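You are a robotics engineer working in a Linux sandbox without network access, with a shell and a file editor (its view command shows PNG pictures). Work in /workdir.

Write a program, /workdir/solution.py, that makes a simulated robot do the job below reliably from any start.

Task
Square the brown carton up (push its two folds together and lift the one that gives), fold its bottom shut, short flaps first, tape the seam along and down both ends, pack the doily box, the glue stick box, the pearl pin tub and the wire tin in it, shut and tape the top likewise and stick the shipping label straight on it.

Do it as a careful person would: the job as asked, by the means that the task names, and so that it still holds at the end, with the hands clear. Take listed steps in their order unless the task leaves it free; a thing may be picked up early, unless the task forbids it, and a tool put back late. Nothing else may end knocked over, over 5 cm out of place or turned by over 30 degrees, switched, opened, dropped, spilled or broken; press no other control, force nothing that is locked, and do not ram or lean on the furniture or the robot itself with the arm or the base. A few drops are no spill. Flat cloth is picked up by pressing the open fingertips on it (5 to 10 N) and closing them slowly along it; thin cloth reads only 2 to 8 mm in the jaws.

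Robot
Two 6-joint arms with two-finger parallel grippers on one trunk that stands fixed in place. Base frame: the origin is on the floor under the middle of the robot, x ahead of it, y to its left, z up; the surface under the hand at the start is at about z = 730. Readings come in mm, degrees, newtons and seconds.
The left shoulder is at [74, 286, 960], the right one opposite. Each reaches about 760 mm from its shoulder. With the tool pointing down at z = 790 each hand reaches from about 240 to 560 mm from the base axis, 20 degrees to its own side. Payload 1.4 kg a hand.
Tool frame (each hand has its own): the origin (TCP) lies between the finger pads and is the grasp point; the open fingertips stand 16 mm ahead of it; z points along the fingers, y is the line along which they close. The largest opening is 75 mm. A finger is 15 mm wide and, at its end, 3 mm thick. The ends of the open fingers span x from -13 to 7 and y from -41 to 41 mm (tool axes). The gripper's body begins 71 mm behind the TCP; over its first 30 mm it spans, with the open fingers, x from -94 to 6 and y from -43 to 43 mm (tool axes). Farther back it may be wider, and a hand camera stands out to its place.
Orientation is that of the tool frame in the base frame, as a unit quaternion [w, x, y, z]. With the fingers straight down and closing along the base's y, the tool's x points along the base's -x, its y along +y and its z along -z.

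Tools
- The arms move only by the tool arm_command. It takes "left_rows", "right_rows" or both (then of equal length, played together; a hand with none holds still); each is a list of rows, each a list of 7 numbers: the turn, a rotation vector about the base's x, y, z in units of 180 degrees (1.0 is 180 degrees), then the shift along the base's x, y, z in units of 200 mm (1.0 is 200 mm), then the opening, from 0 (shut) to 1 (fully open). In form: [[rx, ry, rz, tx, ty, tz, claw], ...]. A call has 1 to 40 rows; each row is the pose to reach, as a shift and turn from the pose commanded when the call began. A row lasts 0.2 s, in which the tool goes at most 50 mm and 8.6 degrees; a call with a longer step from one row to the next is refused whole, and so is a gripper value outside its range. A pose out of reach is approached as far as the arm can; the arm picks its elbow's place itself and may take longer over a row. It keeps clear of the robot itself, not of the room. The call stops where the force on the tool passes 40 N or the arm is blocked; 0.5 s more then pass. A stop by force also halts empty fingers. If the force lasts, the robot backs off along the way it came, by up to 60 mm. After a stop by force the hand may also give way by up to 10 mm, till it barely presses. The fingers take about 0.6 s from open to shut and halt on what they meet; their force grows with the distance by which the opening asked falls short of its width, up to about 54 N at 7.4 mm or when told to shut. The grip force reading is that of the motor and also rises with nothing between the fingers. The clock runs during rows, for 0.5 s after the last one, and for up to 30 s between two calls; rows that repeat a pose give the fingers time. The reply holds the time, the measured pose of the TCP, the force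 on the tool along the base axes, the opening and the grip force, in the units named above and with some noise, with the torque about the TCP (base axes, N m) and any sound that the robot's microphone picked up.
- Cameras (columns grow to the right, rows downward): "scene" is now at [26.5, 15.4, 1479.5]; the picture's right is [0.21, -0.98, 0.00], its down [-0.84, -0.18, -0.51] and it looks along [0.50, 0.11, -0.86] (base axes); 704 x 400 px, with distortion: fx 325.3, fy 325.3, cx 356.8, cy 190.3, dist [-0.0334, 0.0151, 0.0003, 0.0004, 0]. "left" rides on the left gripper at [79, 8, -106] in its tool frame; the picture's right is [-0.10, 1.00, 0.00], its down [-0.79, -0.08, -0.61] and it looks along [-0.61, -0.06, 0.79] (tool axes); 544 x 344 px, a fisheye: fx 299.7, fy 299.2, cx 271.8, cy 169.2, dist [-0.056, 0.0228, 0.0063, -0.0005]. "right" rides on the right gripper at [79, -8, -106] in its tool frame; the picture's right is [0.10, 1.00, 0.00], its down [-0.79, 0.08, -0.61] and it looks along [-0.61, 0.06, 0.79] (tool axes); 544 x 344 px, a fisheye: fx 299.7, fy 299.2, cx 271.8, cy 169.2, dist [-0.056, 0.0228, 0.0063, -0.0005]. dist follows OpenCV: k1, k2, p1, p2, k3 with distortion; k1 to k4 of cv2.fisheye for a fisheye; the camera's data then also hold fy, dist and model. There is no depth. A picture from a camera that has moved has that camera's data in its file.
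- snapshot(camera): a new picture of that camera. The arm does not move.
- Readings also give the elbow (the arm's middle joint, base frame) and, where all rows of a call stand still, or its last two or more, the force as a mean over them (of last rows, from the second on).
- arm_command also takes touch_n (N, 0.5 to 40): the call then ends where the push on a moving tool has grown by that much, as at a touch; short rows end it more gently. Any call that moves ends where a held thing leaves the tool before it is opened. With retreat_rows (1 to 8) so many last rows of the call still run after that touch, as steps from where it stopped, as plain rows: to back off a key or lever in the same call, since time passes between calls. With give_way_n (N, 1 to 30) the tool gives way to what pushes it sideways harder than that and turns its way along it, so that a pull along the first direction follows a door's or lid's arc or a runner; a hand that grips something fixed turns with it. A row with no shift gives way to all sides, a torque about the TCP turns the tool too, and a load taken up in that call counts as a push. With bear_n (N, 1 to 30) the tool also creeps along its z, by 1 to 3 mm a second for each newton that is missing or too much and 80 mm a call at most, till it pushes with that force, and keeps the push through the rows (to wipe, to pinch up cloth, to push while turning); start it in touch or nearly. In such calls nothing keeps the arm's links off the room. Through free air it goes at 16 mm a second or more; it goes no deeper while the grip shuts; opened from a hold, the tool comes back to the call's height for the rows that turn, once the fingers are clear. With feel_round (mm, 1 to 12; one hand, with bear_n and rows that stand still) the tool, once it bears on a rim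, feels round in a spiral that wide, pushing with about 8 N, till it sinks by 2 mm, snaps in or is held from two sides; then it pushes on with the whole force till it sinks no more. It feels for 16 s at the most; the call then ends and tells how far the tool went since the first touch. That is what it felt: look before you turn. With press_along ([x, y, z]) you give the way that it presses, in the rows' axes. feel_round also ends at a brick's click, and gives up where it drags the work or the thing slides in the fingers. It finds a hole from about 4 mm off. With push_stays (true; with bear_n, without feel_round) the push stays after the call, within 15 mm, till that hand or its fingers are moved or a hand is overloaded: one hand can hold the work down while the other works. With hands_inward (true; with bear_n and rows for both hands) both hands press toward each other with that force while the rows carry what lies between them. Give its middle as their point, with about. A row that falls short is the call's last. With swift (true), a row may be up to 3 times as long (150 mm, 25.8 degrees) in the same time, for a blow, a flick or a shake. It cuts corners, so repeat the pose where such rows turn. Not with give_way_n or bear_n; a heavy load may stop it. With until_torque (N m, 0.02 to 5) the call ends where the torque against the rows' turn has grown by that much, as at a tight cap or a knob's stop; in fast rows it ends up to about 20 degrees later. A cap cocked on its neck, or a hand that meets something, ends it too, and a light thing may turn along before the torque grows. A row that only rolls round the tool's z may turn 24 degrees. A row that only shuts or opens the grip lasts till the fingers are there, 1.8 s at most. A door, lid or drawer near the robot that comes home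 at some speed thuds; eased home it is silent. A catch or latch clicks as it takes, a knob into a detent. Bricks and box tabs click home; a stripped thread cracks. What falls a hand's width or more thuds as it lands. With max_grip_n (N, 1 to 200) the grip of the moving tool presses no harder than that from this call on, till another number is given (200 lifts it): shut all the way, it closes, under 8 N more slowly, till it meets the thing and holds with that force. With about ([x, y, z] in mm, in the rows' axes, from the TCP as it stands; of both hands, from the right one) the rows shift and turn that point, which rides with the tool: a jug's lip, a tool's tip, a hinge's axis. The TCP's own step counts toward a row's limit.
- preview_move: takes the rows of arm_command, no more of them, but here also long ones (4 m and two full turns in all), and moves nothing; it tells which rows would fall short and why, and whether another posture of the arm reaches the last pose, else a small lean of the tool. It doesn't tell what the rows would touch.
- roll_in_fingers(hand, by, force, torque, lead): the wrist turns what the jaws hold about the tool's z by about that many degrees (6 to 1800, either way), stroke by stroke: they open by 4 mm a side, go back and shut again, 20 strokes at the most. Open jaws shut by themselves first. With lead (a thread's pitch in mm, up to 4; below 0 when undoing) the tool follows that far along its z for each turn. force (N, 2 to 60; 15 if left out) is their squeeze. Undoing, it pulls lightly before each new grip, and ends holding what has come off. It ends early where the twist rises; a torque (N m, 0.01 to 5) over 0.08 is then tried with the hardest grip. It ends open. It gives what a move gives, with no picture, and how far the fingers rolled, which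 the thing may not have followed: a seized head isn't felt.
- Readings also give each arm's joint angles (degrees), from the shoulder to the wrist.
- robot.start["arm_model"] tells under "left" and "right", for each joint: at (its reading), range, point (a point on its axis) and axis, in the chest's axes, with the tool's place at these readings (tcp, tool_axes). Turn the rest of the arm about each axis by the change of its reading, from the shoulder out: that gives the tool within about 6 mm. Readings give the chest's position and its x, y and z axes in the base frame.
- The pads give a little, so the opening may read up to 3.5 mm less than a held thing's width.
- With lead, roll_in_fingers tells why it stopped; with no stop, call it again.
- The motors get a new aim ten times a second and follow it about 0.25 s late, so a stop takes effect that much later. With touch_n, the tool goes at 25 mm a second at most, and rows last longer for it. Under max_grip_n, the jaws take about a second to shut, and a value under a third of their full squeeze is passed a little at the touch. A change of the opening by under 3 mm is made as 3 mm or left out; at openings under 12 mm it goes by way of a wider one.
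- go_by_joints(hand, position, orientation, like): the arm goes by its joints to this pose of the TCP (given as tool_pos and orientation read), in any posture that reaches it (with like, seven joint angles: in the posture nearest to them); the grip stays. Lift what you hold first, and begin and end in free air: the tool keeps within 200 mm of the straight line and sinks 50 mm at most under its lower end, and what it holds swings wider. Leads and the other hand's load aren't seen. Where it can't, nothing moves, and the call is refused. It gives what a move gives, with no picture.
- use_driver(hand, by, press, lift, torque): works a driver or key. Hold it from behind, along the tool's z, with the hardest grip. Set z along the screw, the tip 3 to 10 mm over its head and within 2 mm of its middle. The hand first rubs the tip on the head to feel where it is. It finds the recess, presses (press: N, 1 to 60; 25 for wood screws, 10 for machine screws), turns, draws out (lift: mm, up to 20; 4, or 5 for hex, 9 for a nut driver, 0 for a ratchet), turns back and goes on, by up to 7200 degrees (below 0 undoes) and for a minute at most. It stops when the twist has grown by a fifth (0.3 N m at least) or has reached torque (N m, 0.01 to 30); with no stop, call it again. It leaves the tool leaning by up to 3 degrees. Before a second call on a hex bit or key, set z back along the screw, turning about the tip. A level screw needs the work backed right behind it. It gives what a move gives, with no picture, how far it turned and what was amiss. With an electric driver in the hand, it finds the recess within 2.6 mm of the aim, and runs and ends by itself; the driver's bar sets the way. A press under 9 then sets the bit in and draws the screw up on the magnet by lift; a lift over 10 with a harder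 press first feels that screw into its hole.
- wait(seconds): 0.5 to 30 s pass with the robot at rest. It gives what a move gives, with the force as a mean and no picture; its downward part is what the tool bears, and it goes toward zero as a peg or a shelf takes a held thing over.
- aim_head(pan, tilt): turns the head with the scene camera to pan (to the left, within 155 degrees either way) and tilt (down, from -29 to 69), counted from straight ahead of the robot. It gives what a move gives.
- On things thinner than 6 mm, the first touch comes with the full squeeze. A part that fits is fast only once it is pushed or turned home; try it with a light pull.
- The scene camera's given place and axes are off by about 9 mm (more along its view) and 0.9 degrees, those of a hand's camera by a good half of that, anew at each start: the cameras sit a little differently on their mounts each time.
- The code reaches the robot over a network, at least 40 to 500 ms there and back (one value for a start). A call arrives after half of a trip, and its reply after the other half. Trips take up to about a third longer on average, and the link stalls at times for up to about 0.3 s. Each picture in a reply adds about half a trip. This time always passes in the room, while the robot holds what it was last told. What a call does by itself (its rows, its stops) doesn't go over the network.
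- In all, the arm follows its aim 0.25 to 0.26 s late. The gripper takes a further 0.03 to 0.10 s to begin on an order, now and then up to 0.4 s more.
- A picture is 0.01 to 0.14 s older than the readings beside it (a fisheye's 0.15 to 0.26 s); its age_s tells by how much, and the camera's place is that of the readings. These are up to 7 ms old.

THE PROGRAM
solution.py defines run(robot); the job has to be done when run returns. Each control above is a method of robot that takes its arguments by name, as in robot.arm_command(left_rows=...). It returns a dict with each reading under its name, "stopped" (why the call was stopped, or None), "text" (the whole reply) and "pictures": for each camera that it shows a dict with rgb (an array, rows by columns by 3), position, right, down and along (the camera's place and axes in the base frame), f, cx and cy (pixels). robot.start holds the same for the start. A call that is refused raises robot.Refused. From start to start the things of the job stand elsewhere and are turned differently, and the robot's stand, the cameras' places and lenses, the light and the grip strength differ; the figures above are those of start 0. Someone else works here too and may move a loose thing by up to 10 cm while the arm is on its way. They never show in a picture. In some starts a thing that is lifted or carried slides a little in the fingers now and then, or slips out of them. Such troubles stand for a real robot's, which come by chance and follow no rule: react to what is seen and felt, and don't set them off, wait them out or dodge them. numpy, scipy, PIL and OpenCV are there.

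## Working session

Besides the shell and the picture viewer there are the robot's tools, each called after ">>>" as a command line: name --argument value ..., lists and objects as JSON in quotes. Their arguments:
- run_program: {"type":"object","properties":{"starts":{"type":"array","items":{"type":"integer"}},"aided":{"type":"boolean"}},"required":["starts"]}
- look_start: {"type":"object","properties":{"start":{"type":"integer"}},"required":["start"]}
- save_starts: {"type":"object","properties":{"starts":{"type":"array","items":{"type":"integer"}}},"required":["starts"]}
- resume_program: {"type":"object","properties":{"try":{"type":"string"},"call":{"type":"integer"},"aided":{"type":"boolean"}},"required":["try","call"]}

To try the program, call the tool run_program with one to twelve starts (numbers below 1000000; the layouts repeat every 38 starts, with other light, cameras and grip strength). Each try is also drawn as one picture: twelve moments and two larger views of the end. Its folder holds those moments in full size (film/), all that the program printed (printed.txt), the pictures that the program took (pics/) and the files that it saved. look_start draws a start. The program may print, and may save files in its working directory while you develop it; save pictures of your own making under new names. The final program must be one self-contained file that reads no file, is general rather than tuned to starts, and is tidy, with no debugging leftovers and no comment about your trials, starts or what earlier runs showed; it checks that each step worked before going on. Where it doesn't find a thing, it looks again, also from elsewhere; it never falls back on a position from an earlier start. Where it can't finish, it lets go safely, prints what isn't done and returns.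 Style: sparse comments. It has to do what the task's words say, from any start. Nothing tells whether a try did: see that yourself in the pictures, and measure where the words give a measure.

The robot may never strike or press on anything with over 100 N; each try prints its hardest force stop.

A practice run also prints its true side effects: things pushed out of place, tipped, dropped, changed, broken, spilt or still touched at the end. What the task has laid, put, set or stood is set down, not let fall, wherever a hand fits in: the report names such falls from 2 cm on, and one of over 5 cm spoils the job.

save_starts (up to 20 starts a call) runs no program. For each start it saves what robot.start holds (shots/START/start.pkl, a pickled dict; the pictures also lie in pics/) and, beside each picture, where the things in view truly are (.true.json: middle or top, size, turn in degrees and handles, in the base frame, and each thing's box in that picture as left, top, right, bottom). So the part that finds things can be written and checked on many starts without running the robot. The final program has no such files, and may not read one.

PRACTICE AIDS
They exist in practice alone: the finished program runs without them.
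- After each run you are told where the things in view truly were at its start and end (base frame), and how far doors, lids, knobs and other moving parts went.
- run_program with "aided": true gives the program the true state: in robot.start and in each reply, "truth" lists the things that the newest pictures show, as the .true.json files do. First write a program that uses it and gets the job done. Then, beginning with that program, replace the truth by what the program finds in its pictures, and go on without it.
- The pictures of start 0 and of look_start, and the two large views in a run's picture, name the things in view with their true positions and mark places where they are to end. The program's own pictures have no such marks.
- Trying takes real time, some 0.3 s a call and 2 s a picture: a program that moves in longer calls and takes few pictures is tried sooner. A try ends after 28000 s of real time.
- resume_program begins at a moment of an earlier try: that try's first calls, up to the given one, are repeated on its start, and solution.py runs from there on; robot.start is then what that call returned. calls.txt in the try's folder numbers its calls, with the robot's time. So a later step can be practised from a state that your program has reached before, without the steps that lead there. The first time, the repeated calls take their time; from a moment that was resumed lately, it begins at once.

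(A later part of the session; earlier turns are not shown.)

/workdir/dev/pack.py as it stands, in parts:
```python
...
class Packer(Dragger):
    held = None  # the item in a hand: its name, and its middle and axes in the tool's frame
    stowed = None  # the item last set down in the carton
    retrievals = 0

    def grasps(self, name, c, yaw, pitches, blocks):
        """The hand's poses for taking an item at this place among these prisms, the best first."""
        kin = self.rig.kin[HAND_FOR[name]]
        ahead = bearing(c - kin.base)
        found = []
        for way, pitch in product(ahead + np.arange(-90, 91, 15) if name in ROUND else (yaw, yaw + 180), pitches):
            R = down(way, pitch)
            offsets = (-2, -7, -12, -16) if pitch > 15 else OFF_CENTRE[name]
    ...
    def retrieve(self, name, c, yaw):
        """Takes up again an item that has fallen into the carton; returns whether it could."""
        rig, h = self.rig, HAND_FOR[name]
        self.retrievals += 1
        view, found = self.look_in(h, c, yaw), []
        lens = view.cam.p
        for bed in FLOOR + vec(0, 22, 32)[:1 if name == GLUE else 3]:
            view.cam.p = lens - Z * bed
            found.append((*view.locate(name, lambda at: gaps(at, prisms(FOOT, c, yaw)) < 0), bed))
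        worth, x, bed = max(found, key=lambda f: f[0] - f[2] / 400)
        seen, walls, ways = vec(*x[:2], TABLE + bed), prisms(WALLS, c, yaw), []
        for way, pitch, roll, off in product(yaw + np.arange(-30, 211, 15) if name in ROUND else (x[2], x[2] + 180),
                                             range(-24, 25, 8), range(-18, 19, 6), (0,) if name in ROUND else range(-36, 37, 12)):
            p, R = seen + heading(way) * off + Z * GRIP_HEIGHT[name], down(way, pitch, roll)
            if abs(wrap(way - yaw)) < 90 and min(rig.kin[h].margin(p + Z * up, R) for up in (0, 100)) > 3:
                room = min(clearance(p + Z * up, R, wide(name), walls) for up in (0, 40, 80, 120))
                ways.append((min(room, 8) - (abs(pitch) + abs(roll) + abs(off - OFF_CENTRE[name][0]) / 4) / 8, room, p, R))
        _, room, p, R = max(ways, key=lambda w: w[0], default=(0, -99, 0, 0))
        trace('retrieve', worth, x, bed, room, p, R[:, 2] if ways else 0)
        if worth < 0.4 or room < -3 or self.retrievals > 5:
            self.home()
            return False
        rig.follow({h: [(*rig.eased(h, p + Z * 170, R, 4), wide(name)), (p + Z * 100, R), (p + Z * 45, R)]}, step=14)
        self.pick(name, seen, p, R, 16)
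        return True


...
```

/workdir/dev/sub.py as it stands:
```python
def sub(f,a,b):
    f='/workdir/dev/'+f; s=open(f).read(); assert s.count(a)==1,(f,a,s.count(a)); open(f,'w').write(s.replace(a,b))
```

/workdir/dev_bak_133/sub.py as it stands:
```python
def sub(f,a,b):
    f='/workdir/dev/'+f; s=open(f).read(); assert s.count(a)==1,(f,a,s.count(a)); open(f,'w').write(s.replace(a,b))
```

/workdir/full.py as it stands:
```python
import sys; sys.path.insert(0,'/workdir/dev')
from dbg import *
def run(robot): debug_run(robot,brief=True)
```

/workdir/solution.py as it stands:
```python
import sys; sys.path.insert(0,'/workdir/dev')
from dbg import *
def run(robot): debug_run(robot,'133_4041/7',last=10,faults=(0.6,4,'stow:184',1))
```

```bash
cd /workdir/dev; grep -n "retrieve" ../runs/134_start4041/log.txt | cut -c1-220 | head -60; grep "@.*locate" ../runs/134_start4041/log.txt | cut -c1-120 | sed -n 1,40p
```

```text
27:  #404 look_in:195<retrieve:210  L [336.1  35.5 947.6] F[-1.4  1.4 -1. ] o75.0   
30:  ~ retrieve 0.9629846385785524 [355.4  15.8 -42.4] 7.0 4.9551631027704275 [364.2   7.7 760. ] [ 0.  0. -1.]
31:  #407 retrieve:228<pack:233  L [363.7  16.3 810.6] F[-0.5  1.4  1.1] o61.6   
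32:  #408 pick:66<retrieve:229 {'touch_n': 12} L [362.9  18.  765.2] F[-1.2  0.7  0.7] o61.6   
33:  #409 pick:70<retrieve:229 {'max_grip_n': 7} L [363.9  17.4 763.5] F[ 0.4 -0.7 -0.2] o39.6   
34:  #410 pick:71<retrieve:229 {'max_grip_n': 18} L [364.1  17.7 763.5] F[ 1.7 -1.6  0.9] o39.4   
35:  #411 pick:77<retrieve:229  L [364.2  17.4 786.7] F[-0.9  1.3 -1.4] o39.4   
71:  #448 look_in:195<retrieve:210  L [332.3  38.  947.9] F[-3.2  1.8 -0.3] o75.0   
76:  ~ retrieve 0.962926081304043 [341.5   6.4 -43.9] 7.0 5.536649633894498 [350.1  -2.  767. ] [-0.1 -0.1 -1. ]
77:  #451 retrieve:228<pack:233  L [349.1   7.  818. ] F[1.8 0.  0.6] o75.0   
78:  #452 pick:66<retrieve:229 {'touch_n': 12} L [349.4   7.2 782.7] F[ 0.3 -0.9  1.8] o75.0  stopped in row 10 (left hand): touch [line] 
79:  #453 pick:66<retrieve:229 {'touch_n': 12} L [349.3   7.1 782.3] F[ 0.5 -1.   3.5] o74.8  stopped in row 3 (left hand): touch [line] 
80:  #454 pick:70<retrieve:229 {'max_grip_n': 7} L [349.4   8.1 782.8] F[ 1.7 -1.6  4.6] o55.6   
81:  #455 pick:71<retrieve:229 {'max_grip_n': 18} L [349.1   7.8 785.3] F[ 3.1 -1.3  8.5] o50.0   
82:  #456 pick:77<retrieve:229  L [348.9   8.9 807.1] F[-0.4  1.  -0.6] o30.6  stopped in row 3 (left hand): the held thing left the tool; the commanded pose is now the measured one 
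83:!! #456 Upset stopped in row 3 (left hand): the held thing left the tool; the commanded pose is now the measured one pick:77<retrieve:229
94:  #469 look_in:195<retrieve:210  L [332.4  37.8 947.4] F[-3.4  2.6 -2.5] o75.0   
99:  ~ retrieve 0.9857478507820382 [330.6  -1.6 121.8] 7.0 3.8036934179360635 [311.6  29.  767. ] [ 0.  -0.4 -0.9]
100:  #472 retrieve:228<pack:233  L [310.8  37.5 813.2] F[-1.1  0.7  1.1] o75.0   
101:  #473 pick:66<retrieve:229 {'touch_n': 12} L [311.6  37.9 788.2] F[ 0.7 -0.6  3.9] o75.0  stopped in row 9 (left hand): touch [line] 
102:  #474 pick:66<retrieve:229 {'touch_n': 12} L [311.4  37.6 787.7] F[2.1 0.6 6. ] o75.0  stopped in row 3 (left hand): touch [line] 
103:!! #474 Upset the hand met something over the doily box pick:69<retrieve:229
114:  #487 look_in:195<retrieve:210  L [332.3  41.6 947.8] F[-2.   2.2  0.1] o75.0   
119:  ~ retrieve 0.9875604697131064 [327.6   1.4 120.7] 7.0 4.640753998269844 [309.2  32.4 767. ] [-0.1 -0.5 -0.9]
120:  #490 retrieve:228<pack:233  L [307.2  40.6 814. ] F[0.4 0.1 0.9] o75.0   
121:  #491 pick:66<retrieve:229 {'touch_n': 12} L [306.5  41.7 794.1] F[-0.7 -0.3  6. ] o75.0  stopped in row 8 (left hand): touch [line] 
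122:  #492 pick:66<retrieve:229 {'touch_n': 12} L [306.1  42.3 793.2] F[-2.1 -0.3  5.8] o75.0  stopped in row 3 (left hand): touch [line] 
123:!! #492 Upset the hand met something over the doily box pick:69<retrieve:229
134:  #505 look_in:195<retrieve:210  L [331.9  48.2 947.3] F[-2.6  2.5 -1.8] o75.0   
139:  ~ retrieve 0.9766075219197902 [329.4  11.1 122. ] 7.0 3.7400645364005918 [316.6  31.4 767. ] [-0.2 -0.3 -0.9]
140:  #508 retrieve:228<pack:233  L [314.6  40.2 817.3] F[-1.4  1.1  0.5] o75.0   
141:  #509 pick:66<retrieve:229 {'touch_n': 12} L [314.8  40.4 789.9] F[-0.3  1.2  4.6] o74.8  stopped in row 10 (left hand): touch [line] 
142:  #510 pick:66<retrieve:229 {'touch_n': 12} L [314.7  40.1 790. ] F[ 3.  -0.8  4.1] o74.8  stopped in row 3 (left hand): touch [line] 
143:!! #510 Upset the hand met something over the doily box pick:69<retrieve:229
154:  #523 look_in:195<retrieve:210  L [333.9  49.6 947.8] F[-2.2  3.1 -1.2] o75.0   
159:  ~ retrieve 0.9716016463559978 [329.8  13.1 121.6] 7.0 4.30772768292303 [317.2  33.6 767. ] [-0.2 -0.3 -0.9]
160:  #526 retrieve:226<pack:233  L [ 280.1  404.6 1001.4] F[-2.  -0.8 -2.7] o75.0   
206:  #573 look_in:195<retrieve:210  R [333.4  40.7 948.3] F[-2.  -2.7 -2. ] o75.0   
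211:  ~ retrieve 0.9978118177711727 [385.  38.   0.] 7.0 -6.538875853708007 [385.  38. 766.] [ 0.  0. -1.]
212:  #576 retrieve:226<pack:233  R [ 268.7 -437.7  999.1] F[-2.  -0.4  0.2] o75.0   
@380 locate glue stick box worth 0.89 [494.5 227.  170.8] err [ 3.5 -0. ] 0.8 0.1s
@398 locate glue stick box worth 0.91 [360.7  15.9 136.6] err [ 8.7 -2.1] -1.4 0.1s
@406 locate glue stick box worth 0.96 [355.4  15.8 -42.4] err [ 3.4 -2.2] -0.4 0.0s
@424 locate doily box worth 0.96 [289.6 344.6 -48.8] err [ 1.6 -0.4] 0.2 0.1s
@442 locate doily box worth 0.93 [348.1   8.9 133.8] err [12.1 -2.1] 0.8 TILT 27 0.1s
@450 locate doily box worth 0.96 [341.5   6.4 -43.9] err [ 5.5 -4.6] 3.1 TILT 27 0.0s
@450 locate doily box worth 0.94 [336.   13.5 -48.2] err [-0.   2.5] -1.2 TILT 27 0.0s
@450 locate doily box worth 0.91 [333.2  15.9 -47.5] err [-2.8  4.9] -0.5 TILT 27 0.0s
@463 locate doily box worth 0.76 [342.5   4.5 136.2] err [16.5  3.5] 11.2 TILT 21 0.1s
@471 locate doily box worth 0.99 [330.6  -1.6 121.8] err [ 4.6 -2.6] -3.2 TILT 21 0.0s
@471 locate doily box worth 0.94 [326.8   2.9 -56.5] err [0.8 1.9] -1.5 TILT 21 0.0s
@471 locate doily box worth 0.91 [323.1   8.1 -55.6] err [-2.9  7.1] -0.6 TILT 21 0.0s
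@481 locate doily box worth 0.78 [339.5   7.4 -47.7] err [15.5  4.4] 9.3 TILT 21 0.1s
@489 locate doily box worth 0.99 [327.6   1.4 120.7] err [ 3.6 -1.6] -2.3 TILT 21 0.0s
@489 locate doily box worth 0.95 [324.1   6.3 121.8] err [0.1 3.3] -1.2 TILT 21 0.0s
@489 locate doily box worth 0.91 [321.9   9.9 122.8] err [-2.1  6.9] -0.2 TILT 21 0.0s
@499 locate doily box worth 0.79 [341.9  18.9 131.4] err [14.9  5.9] 9.4 0.0s
@507 locate doily box worth 0.98 [329.4  11.1 122. ] err [ 2.4 -1.9] 0.0 0.0s
@507 locate doily box worth 0.89 [324.9  19.5 -58.4] err [-2.1  6.5] -0.4 0.0s
@507 locate doily box worth 0.85 [323.8  21.2 121.8] err [-3.2  8.2] -0.2 0.0s
@517 locate doily box worth 0.77 [342.9  20.5 -52.8] err [15.9  6.5] 5.2 0.0s
@525 locate doily box worth 0.97 [329.8  13.1 121.6] err [ 2.8 -0.9] -0.4 0.0s
@525 locate doily box worth 0.90 [326.9  19.5 121.4] err [-0.1  5.5] -0.6 0.0s
@525 locate doily box worth 0.85 [325.7  21.4 121.4] err [-1.3  7.4] -0.6 0.0s
@529 locate wire tin worth 0.88 [ 413.9 -353.1    0. ] err [ 0.9 -3.1] 0.0 0.0s
@549 locate pearl pin tub worth 0.90 [ 379.7 -273.1    0. ] err [-0.3 -2.1] 0.0 0.0s
@567 locate pearl pin tub worth 0.92 [391.7  46.5   0. ] err [16.7  1.5] 0.0 0.0s
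@575 locate pearl pin tub worth 1.00 [385.  38.   0.] err [10. -7.] 0.0 0.0s
@575 locate pearl pin tub worth 0.94 [377.7  42.1   0. ] err [ 2.7 -2.9] 0.0 0.0s
@575 locate pearl pin tub worth 0.89 [374.8  43.9   0. ] err [-0.2 -1.1] 0.0 0.0s
```

```bash
cd /workdir/dev; python3 - <<'E'
from sub import sub
sub('pack.py',"    retrievals = 0\n","    retrievals = ()  # the items tried for after a fall into the carton\n")
sub('pack.py',"self.retrievals += 1","self.retrievals += (name,)")
sub('pack.py',"self.retrievals > 5","self.retrievals.count(name) > 3")
E
cp /workdir/full.py /workdir/solution.py
```

```text
(no output)
```

>>> run_program --starts '[4043,4044,4045,4046,4047,4048,4049,4050,4051,4052,4053,4054]' --aided true

```text
start 4043: the program ran to its end; ended at 1077 s after 590 calls; force stops 0; side effects: none; picture: runs/135_start4043/film.png
truly, at the start (base frame, mm): doily box middle [384.0, 159.0, 746.0], turned -24.0 degrees; brown carton inside top [305.0, -62.0, 803.0], turned -79.0 degrees; glue stick box middle [213.0, 169.0, 741.0], turned -135.0 degrees; pearl pin tub middle [554.0, -174.0, 747.0], turned -58.0 degrees; wire tin middle [647.0, -262.0, 743.0], turned 137.0 degrees; shipping label middle [553.0, 342.0, 805.0], turned -74.0 degrees; brown carton left bottom flap middle [262.0, -40.0, 738.0], turned to 0.0 degrees (shut 90.0, open 0.0); brown carton left wall middle [338.0, -25.0, 738.0], turned to 2.0 degrees (shut 90.0, open 0.0); brown carton front bottom flap middle [264.0, -70.0, 732.0], turned to 0.0 degrees (shut 90.0, open 0.0); brown carton left top flap middle [414.0, -11.0, 738.0], turned to 0.0 degrees (shut 90.0, open 0.0); teal tape gun middle [436.0, -399.0, 759.0], turned 25.0 degrees; brown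 carton front top flap middle [424.0, -40.0, 732.0], turned to 0.0 degrees (shut 90.0, open 0.0); brown carton right bottom flap middle [299.0, -236.0, 734.0], turned to -0.0 degrees (shut 90.0, open 0.0); brown carton back bottom flap middle [290.0, -207.0, 741.0], turned to 0.0 degrees (shut 90.0, open 0.0); brown carton back wall middle [370.0, -192.0, 741.0], turned to 178.0 degrees (shut 90.0, open 0.0); brown carton back top flap middle [450.0, -177.0, 741.0], turned to 0.0 degrees (shut 90.0, open 0.0)
truly, at the end (base frame, mm): brown carton middle [471.0, -9.0, 777.0], turned -53.0 degrees; shipping label middle [394.0, -61.0, 825.0], turned -143.0 degrees; doily ruffle middle [214.0, 574.0, 769.0], turned 31.0 degrees; ribbon bow middle [320.0, 595.0, 762.0], turned 101.0 degrees; doily ruffle middle [132.0, 558.0, 769.0], turned -16.0 degrees; teal tape gun middle [433.0, -400.0, 759.0], turned 25.0 degrees; doily ruffle middle [198.0, 659.0, 769.0], turned -110.0 degrees; pick board middle [206.0, 617.0, 743.0], turned -79.0 degrees; doily ruffle middle [280.0, 675.0, 769.0], turned -63.0 degrees; label feeder middle [578.0, 349.0, 767.0], turned -74.0 degrees; brown carton back wall middle [359.0, -100.0, 777.0], turned to 92.7 degrees (shut 90.0, open 0.0); brown carton back top flap middle [388.0, -79.0, 823.0], turned to 90.1 degrees (shut 90.0, open 0.0); brown carton right top flap middle [453.0, -109.0, 818.0], turned to 91.3 degrees (shut 90.0, open 0.0); brown carton right wall middle [476.0, -137.0, 777.0], turned to 87.3 degrees (shut 90.0, open 0.0)
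truly, parts that move: brown carton left bottom flap turns from 90 (shut) to 0 (open) degrees: 0 at the start, -5.1 to 98.9 on the way, 89.7 at the end; brown carton left wall turns from 90 (shut) to 0 (open) degrees: 2 at the start, 2 to 135 on the way, 87.3 at the end; brown carton front bottom flap turns from 90 (shut) to 0 (open) degrees: 0 at the start, 0 to 90.4 on the way, 90 at the end; brown carton left top flap turns from 90 (shut) to 0 (open) degrees: 0 at the start, -5.2 to 99.1 on the way, 89.8 at the end; brown carton front top flap turns from 90 (shut) to 0 (open) degrees: 0 at the start, -1.3 to 90.4 on the way, 90.2 at the end; brown carton right bottom flap turns from 90 (shut) to 0 (open) degrees: -0 at the start, -0 to 158.1 on the way, 89.7 at the end; brown carton back bottom flap turns from 90 (shut) to 0 (open) degrees: 0 at the start, -1.2 to 90.3 on the way, 90 at the end; brown carton back wall turns from 90 (shut) to 0 (open) degrees: 178 at the start, 45 to 178 on the way, 92.7 at the end
  #185 set_down:127<relocate:146  L [275.2 192.4 779.3] F[0.6 0.5 0.1] o23.8  stopped in row 7 (left hand): the held thing left the tool; the commanded pose is now the measured one 
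!! #185 Upset stopped in row 7 (left hand): the held thing left the tool; the commanded pose is now the measured one set_down:127<relocate:146
@322 taped [1.0, 1.0, 1.0] 0.3s
  #359 stow:186<pack:241 {'touch_n': 8} L [386.   19.8 768.7] F[-2.1  0.2  4.7] o39.3   {'the left forearm leant on something, up to 9 N': ''}
  #360 stow:190<pack:241 {'max_grip_n': 200} L [388.9  17.3 766.9] F[-0.4 -0.8  1.6] o48.3   {'the left forearm leant on something, up to 7 N': ''}
  #361 stow:192<pack:241  L [365.3  -1.9 948.1] F[-2.   3.2 -1.1] o48.3   {'the left forearm leant on something, up to 5 N': ''}
@538 taped [1.0, 1.0, 1.0] 0.2s
  ~ label -0.6437454223632812 0.9780701754385965
== done call 590 t1077 c[471, -9, 777] y-53 t90 bbf=90 btf=90 fbf=90 ftf=90 lbf=90 ltf=90 lw=87 rbf=90 rtf=91 | doily -16,-4,23 y9 t0 | glue -13,51,18 y7 t0 | pearl 0,1,56 y-50 t0 | wire -51,-5,52 y-54 t0 | shipping -8,-21,95 y-90 t0

start 4044: the program ran to its end; ended at 1102 s after 577 calls; force stops 0; side effects: none; picture: runs/135_start4044/film.png
truly, at the start (base frame, mm): brown carton middle [391.0, -15.0, 732.0], turned -64.0 degrees; doily box middle [280.0, 210.0, 746.0], turned -43.0 degrees; brown carton inside top [355.0, -33.0, 803.0], turned -64.0 degrees; glue stick box middle [380.0, 414.0, 741.0], turned -90.0 degrees; pearl pin tub middle [664.0, -210.0, 747.0], turned 4.0 degrees; wire tin middle [773.0, -369.0, 743.0], turned 49.0 degrees; shipping label middle [484.0, 299.0, 805.0], turned -97.0 degrees; brown carton back bottom flap middle [380.0, -177.0, 741.0], turned to 0.0 degrees (shut 90.0, open 0.0); brown carton back wall middle [453.0, -141.0, 741.0], turned to 178.0 degrees (shut 90.0, open 0.0); brown carton front bottom flap middle [318.0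, -51.0, 732.0], turned to 0.0 degrees (shut 90.0, open 0.0); brown carton left bottom flap middle [308.0, -22.0, 738.0], turned to 0.0 degrees (shut 90.0, open 0.0); brown carton back top flap middle [526.0, -105.0, 741.0], turned to 0.0 degrees (shut 90.0, open 0.0); brown carton left wall middle [378.0, 12.0, 738.0], turned to 2.0 degrees (shut 90.0, open 0.0); brown carton front top flap middle [464.0, 21.0, 732.0], turned to 0.0 degrees (shut 90.0, open 0.0); brown carton left top flap middle [447.0, 46.0, 738.0], turned to 0.0 degrees (shut 90.0, open 0.0); teal tape gun middle [507.0, -414.0, 759.0], turned 17.0 degrees
truly, at the end (base frame, mm): shipping label middle [411.0, -66.0, 825.0], turned -138.0 degrees; doily ruffle middle [285.0, 574.0, 769.0], turned 31.0 degrees; doily ruffle middle [202.0, 558.0, 769.0], turned -16.0 degrees; ribbon bow middle [390.0, 595.0, 762.0], turned 101.0 degrees; doily ruffle middle [268.0, 659.0, 769.0], turned -110.0 degrees; doily ruffle middle [186.0, 643.0, 769.0], turned -157.0 degrees; pick board middle [277.0, 617.0, 743.0], turned -79.0 degrees; doily ruffle middle [351.0, 675.0, 769.0], turned -63.0 degrees; label feeder middle [510.0, 295.0, 767.0], turned -97.0 degrees; teal tape gun middle [509.0, -417.0, 759.0], turned 16.0 degrees; brown carton back wall middle [376.0, -104.0, 777.0], turned to 92.7 degrees (shut 90.0, open 0.0); brown carton back top flap middle [403.0, -81.0, 823.0], turned to 90.1 degrees (shut 90.0, open 0.0); brown carton right top flap middle [470.0, -107.0, 819.0], turned to 89.9 degrees (shut 90.0, open 0.0); brown carton right wall middle [494.0, -133.0, 777.0], turned to 87.3 degrees (shut 90.0, open 0.0)
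truly, parts that move: brown carton back bottom flap turns from 90 (shut) to 0 (open) degrees: 0 at the start, -1.3 to 90.3 on the way, 90 at the end; brown carton back wall turns from 90 (shut) to 0 (open) degrees: 178 at the start, 45 to 178 on the way, 92.7 at the end; brown carton front bottom flap turns from 90 (shut) to 0 (open) degrees: 0 at the start, -0.2 to 90.4 on the way, 90 at the end; brown carton left bottom flap turns from 90 (shut) to 0 (open) degrees: 0 at the start, -4.9 to 97.9 on the way, 89.7 at the end; brown carton back top flap turns from 90 (shut) to 0 (open) degrees: 0 at the start, -1.3 to 90.4 on the way, 90.1 at the end; brown carton left wall turns from 90 (shut) to 0 (open) degrees: 2 at the start, 2 to 135 on the way, 87.3 at the end; brown carton front top flap turns from 90 (shut) to 0 (open) degrees: 0 at the start, -1.8 to 90.4 on the way, 90.2 at the end; brown carton left top flap turns from 90 (shut) to 0 (open) degrees: 0 at the start, -5.4 to 96.5 on the way, 89.8 at the end
@302 taped [1.0, 1.0, 1.0] 0.3s
  #339 stow:186<pack:241 {'touch_n': 8} L [376.6  18.2 767.9] F[ 2.1 -3.1  4.5] o39.4   {'the left forearm leant on something, up to 6 N': ''}
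  #340 stow:190<pack:241 {'max_grip_n': 200} L [376.2  17.8 768.6] F[-0.3  0.7  0. ] o48.1   {'the left forearm leant on something, up to 7 N': ''}
@525 taped [1.0, 1.0, 1.0] 0.2s
  ~ label 0.7638983726501465 1.0292590027700832
== done call 577 t1102 c[481, -7, 777] y-50 t90 bbf=90 btf=90 fbf=90 ftf=90 lbf=90 ltf=90 lw=87 rbf=90 rtf=90 | doily -20,-9,23 y6 t0 | glue -26,48,18 y9 t3 | pearl -1,0,56 y-42 t0 | wire -58,-8,52 y77 t0 | shipping -3,-20,95 y-88 t0

start 4045: the program ran to its end; ended at 994 s after 529 calls; force stops 0; side effects: none; picture: runs/135_start4045/film.png
truly, at the start (base frame, mm): brown carton middle [326.0, -56.0, 732.0], turned -95.0 degrees; doily box middle [404.0, 209.0, 746.0], turned 165.0 degrees; brown carton inside top [286.0, -53.0, 803.0], turned -95.0 degrees; glue stick box middle [352.0, 323.0, 741.0], turned 35.0 degrees; pearl pin tub middle [585.0, -191.0, 747.0], turned -76.0 degrees; wire tin middle [650.0, -298.0, 743.0], turned -76.0 degrees; shipping label middle [537.0, 341.0, 805.0], turned -106.0 degrees; teal tape gun middle [426.0, -393.0, 759.0], turned 20.0 degrees; brown carton left wall middle [328.0, -26.0, 738.0], turned to 2.0 degrees (shut 90.0, open 0.0); brown carton left bottom flap middle [251.0, -19.0, 738.0], turned to 0.0 degrees (shut 90.0, open 0.0); brown carton left top flap middle [406.0, -32.0, 738.0], turned to 0.0 degrees (shut 90.0, open 0.0); brown carton front bottom flap middle [245.0, -49.0, 732.0], turned to 0.0 degrees (shut 90.0, open 0.0); brown carton right top flap middle [389.0, -232.0, 734.0], turned to -0.0 degrees (shut 90.0, open 0.0); brown carton right wall middle [312.0, -225.0, 734.0], turned to 2.0 degrees (shut 90.0, open 0.0); brown carton front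 top flap middle [407.0, -62.0, 732.0], turned to 0.0 degrees (shut 90.0, open 0.0); brown carton right bottom flap middle [235.0, -219.0, 734.0], turned to -0.0 degrees (shut 90.0, open 0.0)
truly, at the end (base frame, mm): brown carton middle [474.0, -8.0, 777.0], turned -52.0 degrees; shipping label middle [402.0, -63.0, 825.0], turned -141.0 degrees; doily ruffle middle [214.0, 574.0, 769.0], turned 31.0 degrees; ribbon bow middle [320.0, 595.0, 762.0], turned 101.0 degrees; teal tape gun middle [423.0, -394.0, 759.0], turned 19.0 degrees; doily ruffle middle [132.0, 558.0, 769.0], turned -16.0 degrees; doily ruffle middle [198.0, 659.0, 769.0], turned -110.0 degrees; pick board middle [206.0, 617.0, 743.0], turned -79.0 degrees; doily ruffle middle [280.0, 675.0, 769.0], turned -63.0 degrees; label feeder middle [562.0, 334.0, 767.0], turned -106.0 degrees; brown carton back wall middle [366.0, -102.0, 777.0], turned to 92.7 degrees (shut 90.0, open 0.0); brown carton back top flap middle [394.0, -80.0, 823.0], turned to 90.1 degrees (shut 90.0, open 0.0); brown carton right top flap middle [460.0, -108.0, 819.0], turned to 89.8 degrees (shut 90.0, open 0.0); brown carton right wall middle [483.0, -135.0, 777.0], turned to 87.3 degrees (shut 90.0, open 0.0); brown carton left wall middle [356.0, 24.0, 777.0], turned to 87.3 degrees (shut 90.0, open 0.0)
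truly, parts that move: brown carton left wall turns from 90 (shut) to 0 (open) degrees: 2 at the start, 2 to 135 on the way, 87.3 at the end; brown carton left bottom flap turns from 90 (shut) to 0 (open) degrees: 0 at the start, -5.1 to 97 on the way, 89.7 at the end; brown carton left top flap turns from 90 (shut) to 0 (open) degrees: 0 at the start, -5.4 to 95.3 on the way, 89.8 at the end; brown carton front bottom flap turns from 90 (shut) to 0 (open) degrees: 0 at the start, -0.4 to 90.4 on the way, 90 at the end; brown carton right top flap turns from 90 (shut) to 0 (open) degrees: -0 at the start, -0 to 161.8 on the way, 89.8 at the end; brown carton right wall turns from 90 (shut) to 0 (open) degrees: 2 at the start, 2 to 91.9 on the way, 87.3 at the end; brown carton front top flap turns from 90 (shut) to 0 (open) degrees: 0 at the start, -2.2 to 90.3 on the way, 90.2 at the end; brown carton right bottom flap turns from 90 (shut) to 0 (open) degrees: -0 at the start, -0 to 159.4 on the way, 89.7 at the end
@269 taped [1.0, 1.0, 1.0] 0.3s
@479 taped [1.0, 1.0, 1.0] 0.3s
  ~ label 0.0 1.0098107109879964
== done call 529 t994 c[474, -8, 777] y-52 t90 bbf=90 btf=90 fbf=90 ftf=90 lbf=90 ltf=90 lw=87 rbf=90 rtf=90 | doily -21,-7,23 y6 t0 | glue -22,51,18 y9 t3 | pearl 2,-2,56 y24 t0 | wire -55,-11,52 y-25 t0 | shipping -4,-19,95 y-89 t0

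start 4046: the program ran to its end; ended at 1007 s after 554 calls; force stops 0; side effects: none; picture: runs/135_start4046/film.png
truly, at the start (base frame, mm): brown carton middle [345.0, -151.0, 732.0], turned -86.0 degrees; doily box middle [376.0, 83.0, 746.0], turned 55.0 degrees; brown carton inside top [306.0, -154.0, 803.0], turned -86.0 degrees; glue stick box middle [221.0, 193.0, 741.0], turned 18.0 degrees; pearl pin tub middle [570.0, -269.0, 747.0], turned -36.0 degrees; wire tin middle [655.0, -322.0, 743.0], turned -121.0 degrees; shipping label middle [506.0, 264.0, 805.0], turned -94.0 degrees; brown carton back wall middle [355.0, -290.0, 741.0], turned to 178.0 degrees (shut 90.0, open 0.0); brown carton back bottom flap middle [274.0, -296.0, 741.0], turned to 0.0 degrees (shut 90.0, open 0.0); brown carton left wall middle [343.0, -121.0, 738.0], turned to 2.0 degrees (shut 90.0, open 0.0); brown carton front bottom flap middle [264.0, -157.0, 732.0], turned to 0.0 degrees (shut 90.0, open 0.0); brown carton left bottom flap middle [266.0, -126.0, 738.0], turned to 0.0 degrees (shut 90.0, open 0.0); brown carton back top flap middle [437.0, -285.0, 741.0], turned to 0.0 degrees (shut 90.0, open 0.0); brown carton left top flap middle [421.0, -115.0, 738.0], turned to 0.0 degrees (shut 90.0, open 0.0); brown carton front top flap middle [427.0, -145.0, 732.0], turned to 0.0 degrees (shut 90.0, open 0.0); label feeder middle [532.0, 262.0, 767.0], turned -94.0 degrees
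truly, at the end (base frame, mm): brown carton middle [473.0, -7.0, 777.0], turned -48.0 degrees; shipping label middle [400.0, -64.0, 825.0], turned -139.0 degrees; doily ruffle middle [214.0, 504.0, 769.0], turned 31.0 degrees; ribbon bow middle [320.0, 524.0, 762.0], turned 101.0 degrees; doily ruffle middle [132.0, 488.0, 769.0], turned -16.0 degrees; doily ruffle middle [280.0, 604.0, 769.0], turned -63.0 degrees; doily ruffle middle [198.0, 588.0, 769.0], turned -110.0 degrees; pick board middle [206.0, 546.0, 743.0], turned -79.0 degrees; teal tape gun middle [443.0, -472.0, 759.0], turned 26.0 degrees; doily ruffle middle [115.0, 572.0, 769.0], turned -157.0 degrees; label feeder middle [532.0, 262.0, 767.0], turned -94.0 degrees; brown carton back wall middle [371.0, -107.0, 777.0], turned to 92.7 degrees (shut 90.0, open 0.0); brown carton back top flap middle [397.0, -83.0, 823.0], turned to 90.1 degrees (shut 90.0, open 0.0); brown carton right top flap middle [465.0, -107.0, 819.0], turned to 89.8 degrees (shut 90.0, open 0.0); brown carton right wall middle [490.0, -133.0, 777.0], turned to 87.3 degrees (shut 90.0, open 0.0)
truly, parts that move: brown carton back wall turns from 90 (shut) to 0 (open) degrees: 178 at the start, 45 to 178 on the way, 92.7 at the end; brown carton back bottom flap turns from 90 (shut) to 0 (open) degrees: 0 at the start, -1.3 to 90.3 on the way, 90 at the end; brown carton left wall turns from 90 (shut) to 0 (open) degrees: 2 at the start, 2 to 135 on the way, 87.3 at the end; brown carton front bottom flap turns from 90 (shut) to 0 (open) degrees: 0 at the start, -0.1 to 90.4 on the way, 90 at the end; brown carton left bottom flap turns from 90 (shut) to 0 (open) degrees: 0 at the start, -5.2 to 96.9 on the way, 89.7 at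 the end; brown carton back top flap turns from 90 (shut) to 0 (open) degrees: 0 at the start, -1.2 to 90.3 on the way, 90.1 at the end; brown carton left top flap turns from 90 (shut) to 0 (open) degrees: 0 at the start, -5.3 to 96.4 on the way, 89.8 at the end; brown carton front top flap turns from 90 (shut) to 0 (open) degrees: 0 at the start, -1.8 to 90.3 on the way, 90.2 at the end
@279 taped [1.0, 1.0, 1.0] 0.3s
!! #437 Upset the tape gun has moved confirm:137<take_gun:82
@504 taped [1.0, 1.0, 1.0] 0.2s
  ~ label -1.432098388671875 1.030297783933518
== done call 554 t1007 c[473, -7, 777] y-48 t90 bbf=90 btf=90 fbf=90 ftf=90 lbf=90 ltf=90 lw=87 rbf=90 rtf=90 | doily -23,-7,23 y5 t0 | glue -18,49,18 y2 t0 | pearl -4,-3,56 y55 t0 | wire -57,-5,52 y6 t0 | shipping -10,-21,95 y89 t0

start 4047: the program ran to its end; ended at 1051 s after 592 calls; force stops 0; side effects: none; picture: runs/135_start4047/film.png
truly, at the start (base frame, mm): brown carton middle [333.0, -49.0, 732.0], turned -96.0 degrees; doily box middle [438.0, 147.0, 746.0], turned 127.0 degrees; brown carton inside top [294.0, -45.0, 803.0], turned -96.0 degrees; glue stick box middle [331.0, 259.0, 741.0], turned 36.0 degrees; pearl pin tub middle [561.0, -150.0, 747.0], turned -84.0 degrees; wire tin middle [648.0, -288.0, 743.0], turned -111.0 degrees; shipping label middle [457.0, 318.0, 805.0], turned -87.0 degrees; teal tape gun middle [439.0, -407.0, 759.0], turned 23.0 degrees; label feeder middle [483.0, 319.0, 767.0], turned -87.0 degrees; brown carton left wall middle [336.0, -19.0, 738.0], turned to 2.0 degrees (shut 90.0, open 0.0); brown carton left bottom flap middle [259.0, -12.0, 738.0], turned to 0.0 degrees (shut 90.0, open 0.0); brown carton left top flap middle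 [413.0, -27.0, 738.0], turned to 0.0 degrees (shut 90.0, open 0.0); brown carton front bottom flap middle [252.0, -41.0, 732.0], turned to 0.0 degrees (shut 90.0, open 0.0); brown carton front top flap middle [414.0, -58.0, 732.0], turned to 0.0 degrees (shut 90.0, open 0.0); brown carton right top flap middle [393.0, -226.0, 734.0], turned to -0.0 degrees (shut 90.0, open 0.0); brown carton right wall middle [316.0, -219.0, 734.0], turned to 2.0 degrees (shut 90.0, open 0.0)
truly, at the end (base frame, mm): brown carton middle [472.0, -14.0, 777.0], turned -52.0 degrees; shipping label middle [399.0, -68.0, 825.0], turned -141.0 degrees; doily ruffle middle [214.0, 574.0, 769.0], turned 31.0 degrees; ribbon bow middle [320.0, 595.0, 762.0], turned 101.0 degrees; doily ruffle middle [132.0, 558.0, 769.0], turned -16.0 degrees; teal tape gun middle [440.0, -406.0, 759.0], turned 23.0 degrees; label feeder middle [483.0, 319.0, 767.0], turned -87.0 degrees; doily ruffle middle [198.0, 659.0, 769.0], turned -110.0 degrees; pick board middle [206.0, 617.0, 743.0], turned -79.0 degrees; doily ruffle middle [280.0, 675.0, 769.0], turned -63.0 degrees; brown carton back wall middle [363.0, -107.0, 777.0], turned to 92.7 degrees (shut 90.0, open 0.0); brown carton back top flap middle [391.0, -86.0, 823.0], turned to 90.1 degrees (shut 90.0, open 0.0); brown carton right top flap middle [457.0, -114.0, 819.0], turned to 89.9 degrees (shut 90.0, open 0.0); brown carton right wall middle [480.0, -142.0, 777.0], turned to 87.3 degrees (shut 90.0, open 0.0)
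truly, parts that move: brown carton left wall turns from 90 (shut) to 0 (open) degrees: 2 at the start, 2 to 135 on the way, 87.3 at the end; brown carton left bottom flap turns from 90 (shut) to 0 (open) degrees: 0 at the start, -5.3 to 98.9 on the way, 89.7 at the end; brown carton left top flap turns from 90 (shut) to 0 (open) degrees: 0 at the start, -5.4 to 97.1 on the way, 89.9 at the end; brown carton front bottom flap turns from 90 (shut) to 0 (open) degrees: 0 at the start, 0 to 90.4 on the way, 90 at the end; brown carton front top flap turns from 90 (shut) to 0 (open) degrees: 0 at the start, -6.6 to 90.4 on the way, 90.2 at the end; brown carton right top flap turns from 90 (shut) to 0 (open) degrees: -0 at the start, -0.5 to 158.3 on the way, 89.9 at the end; brown carton right wall turns from 90 (shut) to 0 (open) degrees: 2 at the start, 2 to 91.1 on the way, 87.3 at the end; brown carton right bottom flap turns from 90 (shut) to 0 (open) degrees: -0 at the start, -0 to 159.6 on the way, 89.7 at the end
@323 taped [1.0, 1.0, 1.0] 0.3s
@540 taped [1.0, 1.0, 1.0] 0.2s
  ~ label -1.1017074584960938 0.9980378578024007
== done call 592 t1051 c[472, -14, 777] y-52 t90 bbf=90 btf=90 fbf=90 ftf=90 lbf=90 ltf=90 lw=87 rbf=90 rtf=90 | doily -17,-4,23 y6 t0 | glue -14,53,18 y7 t0 | pearl 0,2,56 y-19 t0 | wire -52,-4,52 y-29 t0 | shipping -6,-19,95 y-89 t0

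start 4048: the program ran to its end; ended at 996 s after 558 calls; force stops 0; side effects: none; picture: runs/135_start4048/film.png
truly, at the start (base frame, mm): brown carton middle [318.0, -67.0, 732.0], turned -84.0 degrees; doily box middle [411.0, 161.0, 746.0], turned 153.0 degrees; brown carton inside top [278.0, -72.0, 803.0], turned -84.0 degrees; glue stick box middle [276.0, 283.0, 741.0], turned 136.0 degrees; pearl pin tub middle [564.0, -211.0, 747.0], turned -116.0 degrees; wire tin middle [662.0, -318.0, 743.0], turned 89.0 degrees; shipping label middle [543.0, 318.0, 805.0], turned -90.0 degrees; doily ruffle middle [214.0, 574.0, 769.0], turned 31.0 degrees; ribbon bow middle [320.0, 595.0, 762.0], turned 101.0 degrees; doily ruffle middle [132.0, 558.0, 769.0], turned -16.0 degrees; teal tape gun middle [431.0, -415.0, 759.0], turned 19.0 degrees; doily ruffle middle [198.0, 659.0, 769.0], turned -110.0 degrees; doily ruffle middle [280.0, 675.0, 769.0], turned -63.0 degrees; pick board middle [206.0, 617.0, 743.0], turned -79.0 degrees; doily ruffle middle [115.0, 643.0, 769.0], turned -157.0 degrees; brown carton right bottom flap middle [260.0, -245.0, 734.0], turned to -0.0 degrees (shut 90.0, open 0.0)
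truly, at the end (base frame, mm): brown carton middle [472.0, -17.0, 777.0], turned -54.0 degrees; brown carton inside top [414.0, -59.0, 738.0], turned -54.0 degrees; glue stick box middle [439.0, -23.0, 748.0], turned 126.0 degrees; shipping label middle [398.0, -70.0, 826.0], turned -146.0 degrees; doily ruffle middle [214.0, 574.0, 769.0], turned 31.0 degrees; ribbon bow middle [320.0, 595.0, 762.0], turned 101.0 degrees; teal tape gun middle [429.0, -415.0, 759.0], turned 18.0 degrees; doily ruffle middle [132.0, 558.0, 769.0], turned -16.0 degrees; doily ruffle middle [198.0, 659.0, 769.0], turned -110.0 degrees; pick board middle [206.0, 617.0, 743.0], turned -79.0 degrees; doily ruffle middle [280.0, 675.0, 769.0], turned -63.0 degrees; label feeder middle [569.0, 319.0, 767.0], turned -90.0 degrees; brown carton back wall middle [359.0, -107.0, 777.0], turned to 92.7 degrees (shut 90.0, open 0.0); brown carton right top flap middle [453.0, -117.0, 819.0], turned to 89.8 degrees (shut 90.0, open 0.0); brown carton back top flap middle [388.0, -86.0, 823.0], turned to 90.1 degrees (shut 90.0, open 0.0); brown carton right wall middle [475.0, -145.0, 777.0], turned to 87.3 degrees (shut 90.0, open 0.0)
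truly, parts that move: brown carton right bottom flap turns from 90 (shut) to 0 (open) degrees: -0 at the start, -0 to 159.5 on the way, 89.7 at the end; brown carton right wall turns from 90 (shut) to 0 (open) degrees: 2 at the start, 2 to 90.8 on the way, 87.3 at the end; brown carton left top flap turns from 90 (shut) to 0 (open) degrees: 0 at the start, -5.4 to 95.9 on the way, 89.8 at the end; brown carton left wall turns from 90 (shut) to 0 (open) degrees: 2 at the start, 2 to 135 on the way, 87.3 at the end; brown carton front top flap turns from 90 (shut) to 0 (open) degrees: 0 at the start, -1.3 to 90.3 on the way, 90.2 at the end; brown carton left bottom flap turns from 90 (shut) to 0 (open) degrees: 0 at the start, -5.3 to 97.6 on the way, 89.7 at the end; brown carton front bottom flap turns from 90 (shut) to 0 (open) degrees: 0 at the start, -0.2 to 90.3 on the way, 90 at the end; brown carton back top flap turns from 90 (shut) to 0 (open) degrees: 0 at the start, -1.6 to 90.3 on the way, 90.1 at the end
@277 taped [1.0, 1.0, 1.0] 0.3s
  #351 stow:182<pack:241  R [ 381.7 -312.1  872.8] F[-0.4  0.2 -0.1] o39.9  stopped in row 4 (right hand): the held thing left the tool; the commanded pose is now the measured one 
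!! #351 Upset stopped in row 4 (right hand): the held thing left the tool; the commanded pose is now the measured one stow:182<pack:241
@506 taped [1.0, 1.0, 1.0] 0.2s
  ~ label -2.3859405517578125 1.0001731301939059
== done call 558 t995 c[472, -17, 777] y-54 t90 bbf=90 btf=90 fbf=90 ftf=90 lbf=90 ltf=90 lw=87 rbf=90 rtf=90 | doily -20,-5,23 y8 t0 | glue -18,41,18 y0 t0 | pearl 2,1,56 y33 t0 | wire -51,-10,52 y-36 t0 | shipping -4,-19,96 y88 t0

start 4049: the program ran to its end; ended at 1168 s after 563 calls; force stops 0; side effects: none; picture: runs/135_start4049/film.png
truly, at the start (base frame, mm): brown carton middle [339.0, -26.0, 732.0], turned -79.0 degrees; doily box middle [356.0, 159.0, 746.0], turned -53.0 degrees; brown carton inside top [300.0, -34.0, 803.0], turned -79.0 degrees; glue stick box middle [365.0, 272.0, 741.0], turned -28.0 degrees; pearl pin tub middle [614.0, -276.0, 747.0], turned -138.0 degrees; wire tin middle [708.0, -323.0, 743.0], turned -36.0 degrees; shipping label middle [514.0, 308.0, 805.0], turned -90.0 degrees; brown carton left wall middle [333.0, 3.0, 738.0], turned to 2.0 degrees (shut 90.0, open 0.0); brown carton left bottom flap middle [257.0, -12.0, 738.0], turned to 0.0 degrees (shut 90.0, open 0.0); brown carton left top flap middle [409.0, 18.0, 738.0], turned to 0.0 degrees (shut 90.0, open 0.0); brown carton front bottom flap middle [259.0, -42.0, 732.0], turned to 0.0 degrees (shut 90.0, open 0.0); brown carton front top flap middle [419.0, -11.0, 732.0], turned to 0.0 degrees (shut 90.0, open 0.0); teal tape gun middle [471.0, -450.0, 759.0], turned 21.0 degrees; label feeder middle [540.0, 308.0, 767.0], turned -90.0 degrees; brown carton right bottom flap middle [295.0, -208.0, 734.0], turned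 to -0.0 degrees (shut 90.0, open 0.0); brown carton back wall middle [366.0, -164.0, 741.0], turned to 178.0 degrees (shut 90.0, open 0.0)
truly, at the end (base frame, mm): brown carton middle [474.0, -13.0, 777.0], turned -51.0 degrees; shipping label middle [404.0, -70.0, 825.0], turned -142.0 degrees; doily ruffle middle [249.0, 539.0, 769.0], turned 31.0 degrees; doily ruffle middle [167.0, 523.0, 769.0], turned -16.0 degrees; ribbon bow middle [355.0, 559.0, 762.0], turned 101.0 degrees; doily ruffle middle [233.0, 623.0, 769.0], turned -110.0 degrees; pick board middle [241.0, 581.0, 743.0], turned -79.0 degrees; doily ruffle middle [316.0, 639.0, 769.0], turned -63.0 degrees; doily ruffle middle [151.0, 607.0, 769.0], turned -157.0 degrees; teal tape gun middle [470.0, -450.0, 759.0], turned 22.0 degrees; label feeder middle [540.0, 308.0, 767.0], turned -90.0 degrees; brown carton back wall middle [367.0, -109.0, 777.0], turned to 92.7 degrees (shut 90.0, open 0.0); brown carton back top flap middle [394.0, -86.0, 823.0], turned to 90.1 degrees (shut 90.0, open 0.0); brown carton right top flap middle [461.0, -113.0, 819.0], turned to 90.1 degrees (shut 90.0, open 0.0); brown carton right wall middle [485.0, -140.0, 777.0], turned to 87.3 degrees (shut 90.0, open 0.0)
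truly, parts that move: brown carton left wall turns from 90 (shut) to 0 (open) degrees: 2 at the start, 2 to 135 on the way, 87.3 at the end; brown carton left bottom flap turns from 90 (shut) to 0 (open) degrees: 0 at the start, -4.8 to 97.4 on the way, 89.7 at the end; brown carton left top flap turns from 90 (shut) to 0 (open) degrees: 0 at the start, -5.6 to 96.5 on the way, 89.8 at the end; brown carton front bottom flap turns from 90 (shut) to 0 (open) degrees: 0 at the start, -0.1 to 90.5 on the way, 90 at the end; brown carton front top flap turns from 90 (shut) to 0 (open) degrees: 0 at the start, -1.9 to 90.3 on the way, 90.2 at the end; brown carton right bottom flap turns from 90 (shut) to 0 (open) degrees: -0 at the start, -0 to 161.6 on the way, 89.7 at the end; brown carton back wall turns from 90 (shut) to 0 (open) degrees: 178 at the start, 45 to 178 on the way, 92.7 at the end; brown carton back top flap turns from 90 (shut) to 0 (open) degrees: 0 at the start, -1.7 to 90.4 on the way, 90.1 at the end
!! #72 Upset the doily box has moved confirm:137<take:58
@294 taped [1.0, 1.0, 1.0] 0.3s
@509 taped [1.0, 1.0, 1.0] 0.2s
  ~ label -3.12213134765625 1.0047899353647276
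== done call 563 t1167 c[474, -13, 777] y-51 t90 bbf=90 btf=90 fbf=90 ftf=90 lbf=90 ltf=90 lw=87 rbf=90 rtf=90 | doily -21,-6,23 y8 t0 | glue -2,55,18 y7 t0 | pearl 2,3,56 y-26 t0 | wire -52,-5,52 y50 t0 | shipping -3,-19,95 y89 t0

start 4050: the program ran to its end; ended at 1187 s after 687 calls; force stops 0; side effects: none; picture: runs/135_start4050/film.png
truly, at the start (base frame, mm): brown carton middle [304.0, -62.0, 732.0], turned -79.0 degrees; doily box middle [412.0, 103.0, 746.0], turned -50.0 degrees; brown carton inside top [265.0, -69.0, 803.0], turned -79.0 degrees; glue stick box middle [332.0, 221.0, 741.0], turned 30.0 degrees; pearl pin tub middle [600.0, -338.0, 747.0], turned -80.0 degrees; wire tin middle [537.0, -290.0, 743.0], turned 132.0 degrees; shipping label middle [479.0, 273.0, 805.0], turned -90.0 degrees; ribbon bow middle [320.0, 524.0, 762.0], turned 101.0 degrees; doily ruffle middle [280.0, 604.0, 769.0], turned -63.0 degrees; doily ruffle middle [214.0, 504.0, 769.0], turned 31.0 degrees; brown carton back wall middle [330.0, -199.0, 741.0], turned to 178.0 degrees (shut 90.0, open 0.0); brown carton back top flap middle [410.0, -184.0, 741.0], turned to 0.0 degrees (shut 90.0, open 0.0); doily ruffle middle [198.0, 588.0, 769.0], turned -110.0 degrees; brown carton back bottom flap middle [250.0, -215.0, 741.0], turned to 0.0 degrees (shut 90.0, open 0.0); brown carton front top flap middle [383.0, -46.0, 732.0], turned to 0.0 degrees (shut 90.0, open 0.0); brown carton left wall middle [298.0, -32.0, 738.0], turned to 2.0 degrees (shut 90.0, open 0.0)
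truly, at the end (base frame, mm): brown carton middle [477.0, -6.0, 777.0], turned -49.0 degrees; shipping label middle [408.0, -65.0, 826.0], turned -139.0 degrees; doily ruffle middle [214.0, 504.0, 769.0], turned 31.0 degrees; ribbon bow middle [320.0, 524.0, 762.0], turned 101.0 degrees; doily ruffle middle [132.0, 488.0, 769.0], turned -16.0 degrees; doily ruffle middle [280.0, 604.0, 769.0], turned -63.0 degrees; doily ruffle middle [198.0, 588.0, 769.0], turned -110.0 degrees; pick board middle [206.0, 546.0, 743.0], turned -79.0 degrees; teal tape gun middle [435.0, -485.0, 759.0], turned 21.0 degrees; doily ruffle middle [115.0, 572.0, 769.0], turned -157.0 degrees; label feeder middle [505.0, 273.0, 767.0], turned -90.0 degrees; brown carton back wall middle [372.0, -104.0, 777.0], turned to 92.7 degrees (shut 90.0, open 0.0); brown carton back top flap middle [399.0, -81.0, 823.0], turned to 90.1 degrees (shut 90.0, open 0.0); brown carton right top flap middle [467.0, -106.0, 819.0], turned to 89.8 degrees (shut 90.0, open 0.0); brown carton right wall middle [491.0, -132.0, 777.0], turned to 87.3 degrees (shut 90.0, open 0.0)
truly, parts that move: brown carton back wall turns from 90 (shut) to 0 (open) degrees: 178 at the start, 45 to 178 on the way, 92.7 at the end; brown carton back top flap turns from 90 (shut) to 0 (open) degrees: 0 at the start, -2.7 to 90.3 on the way, 90.1 at the end; brown carton back bottom flap turns from 90 (shut) to 0 (open) degrees: 0 at the start, -1.3 to 90.3 on the way, 90 at the end; brown carton front top flap turns from 90 (shut) to 0 (open) degrees: 0 at the start, -3.8 to 90.3 on the way, 90.2 at the end; brown carton left wall turns from 90 (shut) to 0 (open) degrees: 2 at the start, 2 to 135 on the way, 87.3 at the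 end; brown carton left top flap turns from 90 (shut) to 0 (open) degrees: 0 at the start, -5.5 to 96 on the way, 89.8 at the end; brown carton left bottom flap turns from 90 (shut) to 0 (open) degrees: 0 at the start, -5.2 to 97 on the way, 89.7 at the end; brown carton front bottom flap turns from 90 (shut) to 0 (open) degrees: 0 at the start, -0.6 to 90.4 on the way, 90 at the end
!! #113 Upset the doily box can't be moved out of the way make_way:99<square:127
  #255 take_gun:95<tape_seam:190  R [ 438.6 -521.   837.5] F[ 0.2  0.2 -1.1] o0.0  stopped in row 5 (right hand): the held thing left the tool; the commanded pose is now the measured one 
!! #255 Upset stopped in row 5 (right hand): the held thing left the tool; the commanded pose is now the measured one take_gun:95<tape_seam:190
@321 taped [1.0, 0.44, 1.0] 0.3s
!! #321 Upset the tape doesn't run along the whole seam and down both ends tape_seam:196<attempt:15
@385 taped [1.0, 1.0, 1.0] 0.3s
@632 taped [1.0, 1.0, 1.0] 0.2s
  ~ label -1.2188644409179688 0.9978070175438597
== done call 687 t1186 c[477, -6, 777] y-49 t90 bbf=90 btf=90 fbf=90 ftf=90 lbf=90 ltf=90 lw=87 rbf=90 rtf=90 | doily -21,-10,23 y5 t0 | glue 0,53,18 y8 t0 | pearl -3,-3,56 y80 t0 | wire -56,-7,52 y79 t0 | shipping -4,-19,96 y-90 t0

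start 4051: the program ran to its end; ended at 1032 s after 550 calls; force stops 0; side effects: none; picture: runs/135_start4051/film.png
truly, at the start (base frame, mm): brown carton middle [404.0, -105.0, 732.0], turned -61.0 degrees; doily box middle [442.0, 174.0, 746.0], turned 41.0 degrees; brown carton inside top [370.0, -124.0, 803.0], turned -61.0 degrees; glue stick box middle [270.0, 258.0, 741.0], turned 13.0 degrees; pearl pin tub middle [640.0, -212.0, 747.0], turned -69.0 degrees; wire tin middle [676.0, -320.0, 743.0], turned 153.0 degrees; shipping label middle [546.0, 273.0, 805.0], turned -73.0 degrees; doily ruffle middle [249.0, 539.0, 769.0], turned 31.0 degrees; doily ruffle middle [167.0, 523.0, 769.0], turned -16.0 degrees; brown carton left bottom flap middle [322.0, -117.0, 738.0], turned to 0.0 degrees (shut 90.0, open 0.0); ribbon bow middle [355.0, 559.0, 762.0], turned 101.0 degrees; brown carton front bottom flap middle [333.0, -145.0, 732.0], turned to 0.0 degrees (shut 90.0, open 0.0); brown carton left wall middle [390.0, -79.0, 738.0], turned to 2.0 degrees (shut 90.0, open 0.0); doily ruffle middle [233.0, 623.0, 769.0], turned -110.0 degrees; pick board middle [241.0, 581.0, 743.0], turned -79.0 degrees; doily ruffle middle [316.0, 639.0, 769.0], turned -63.0 degrees
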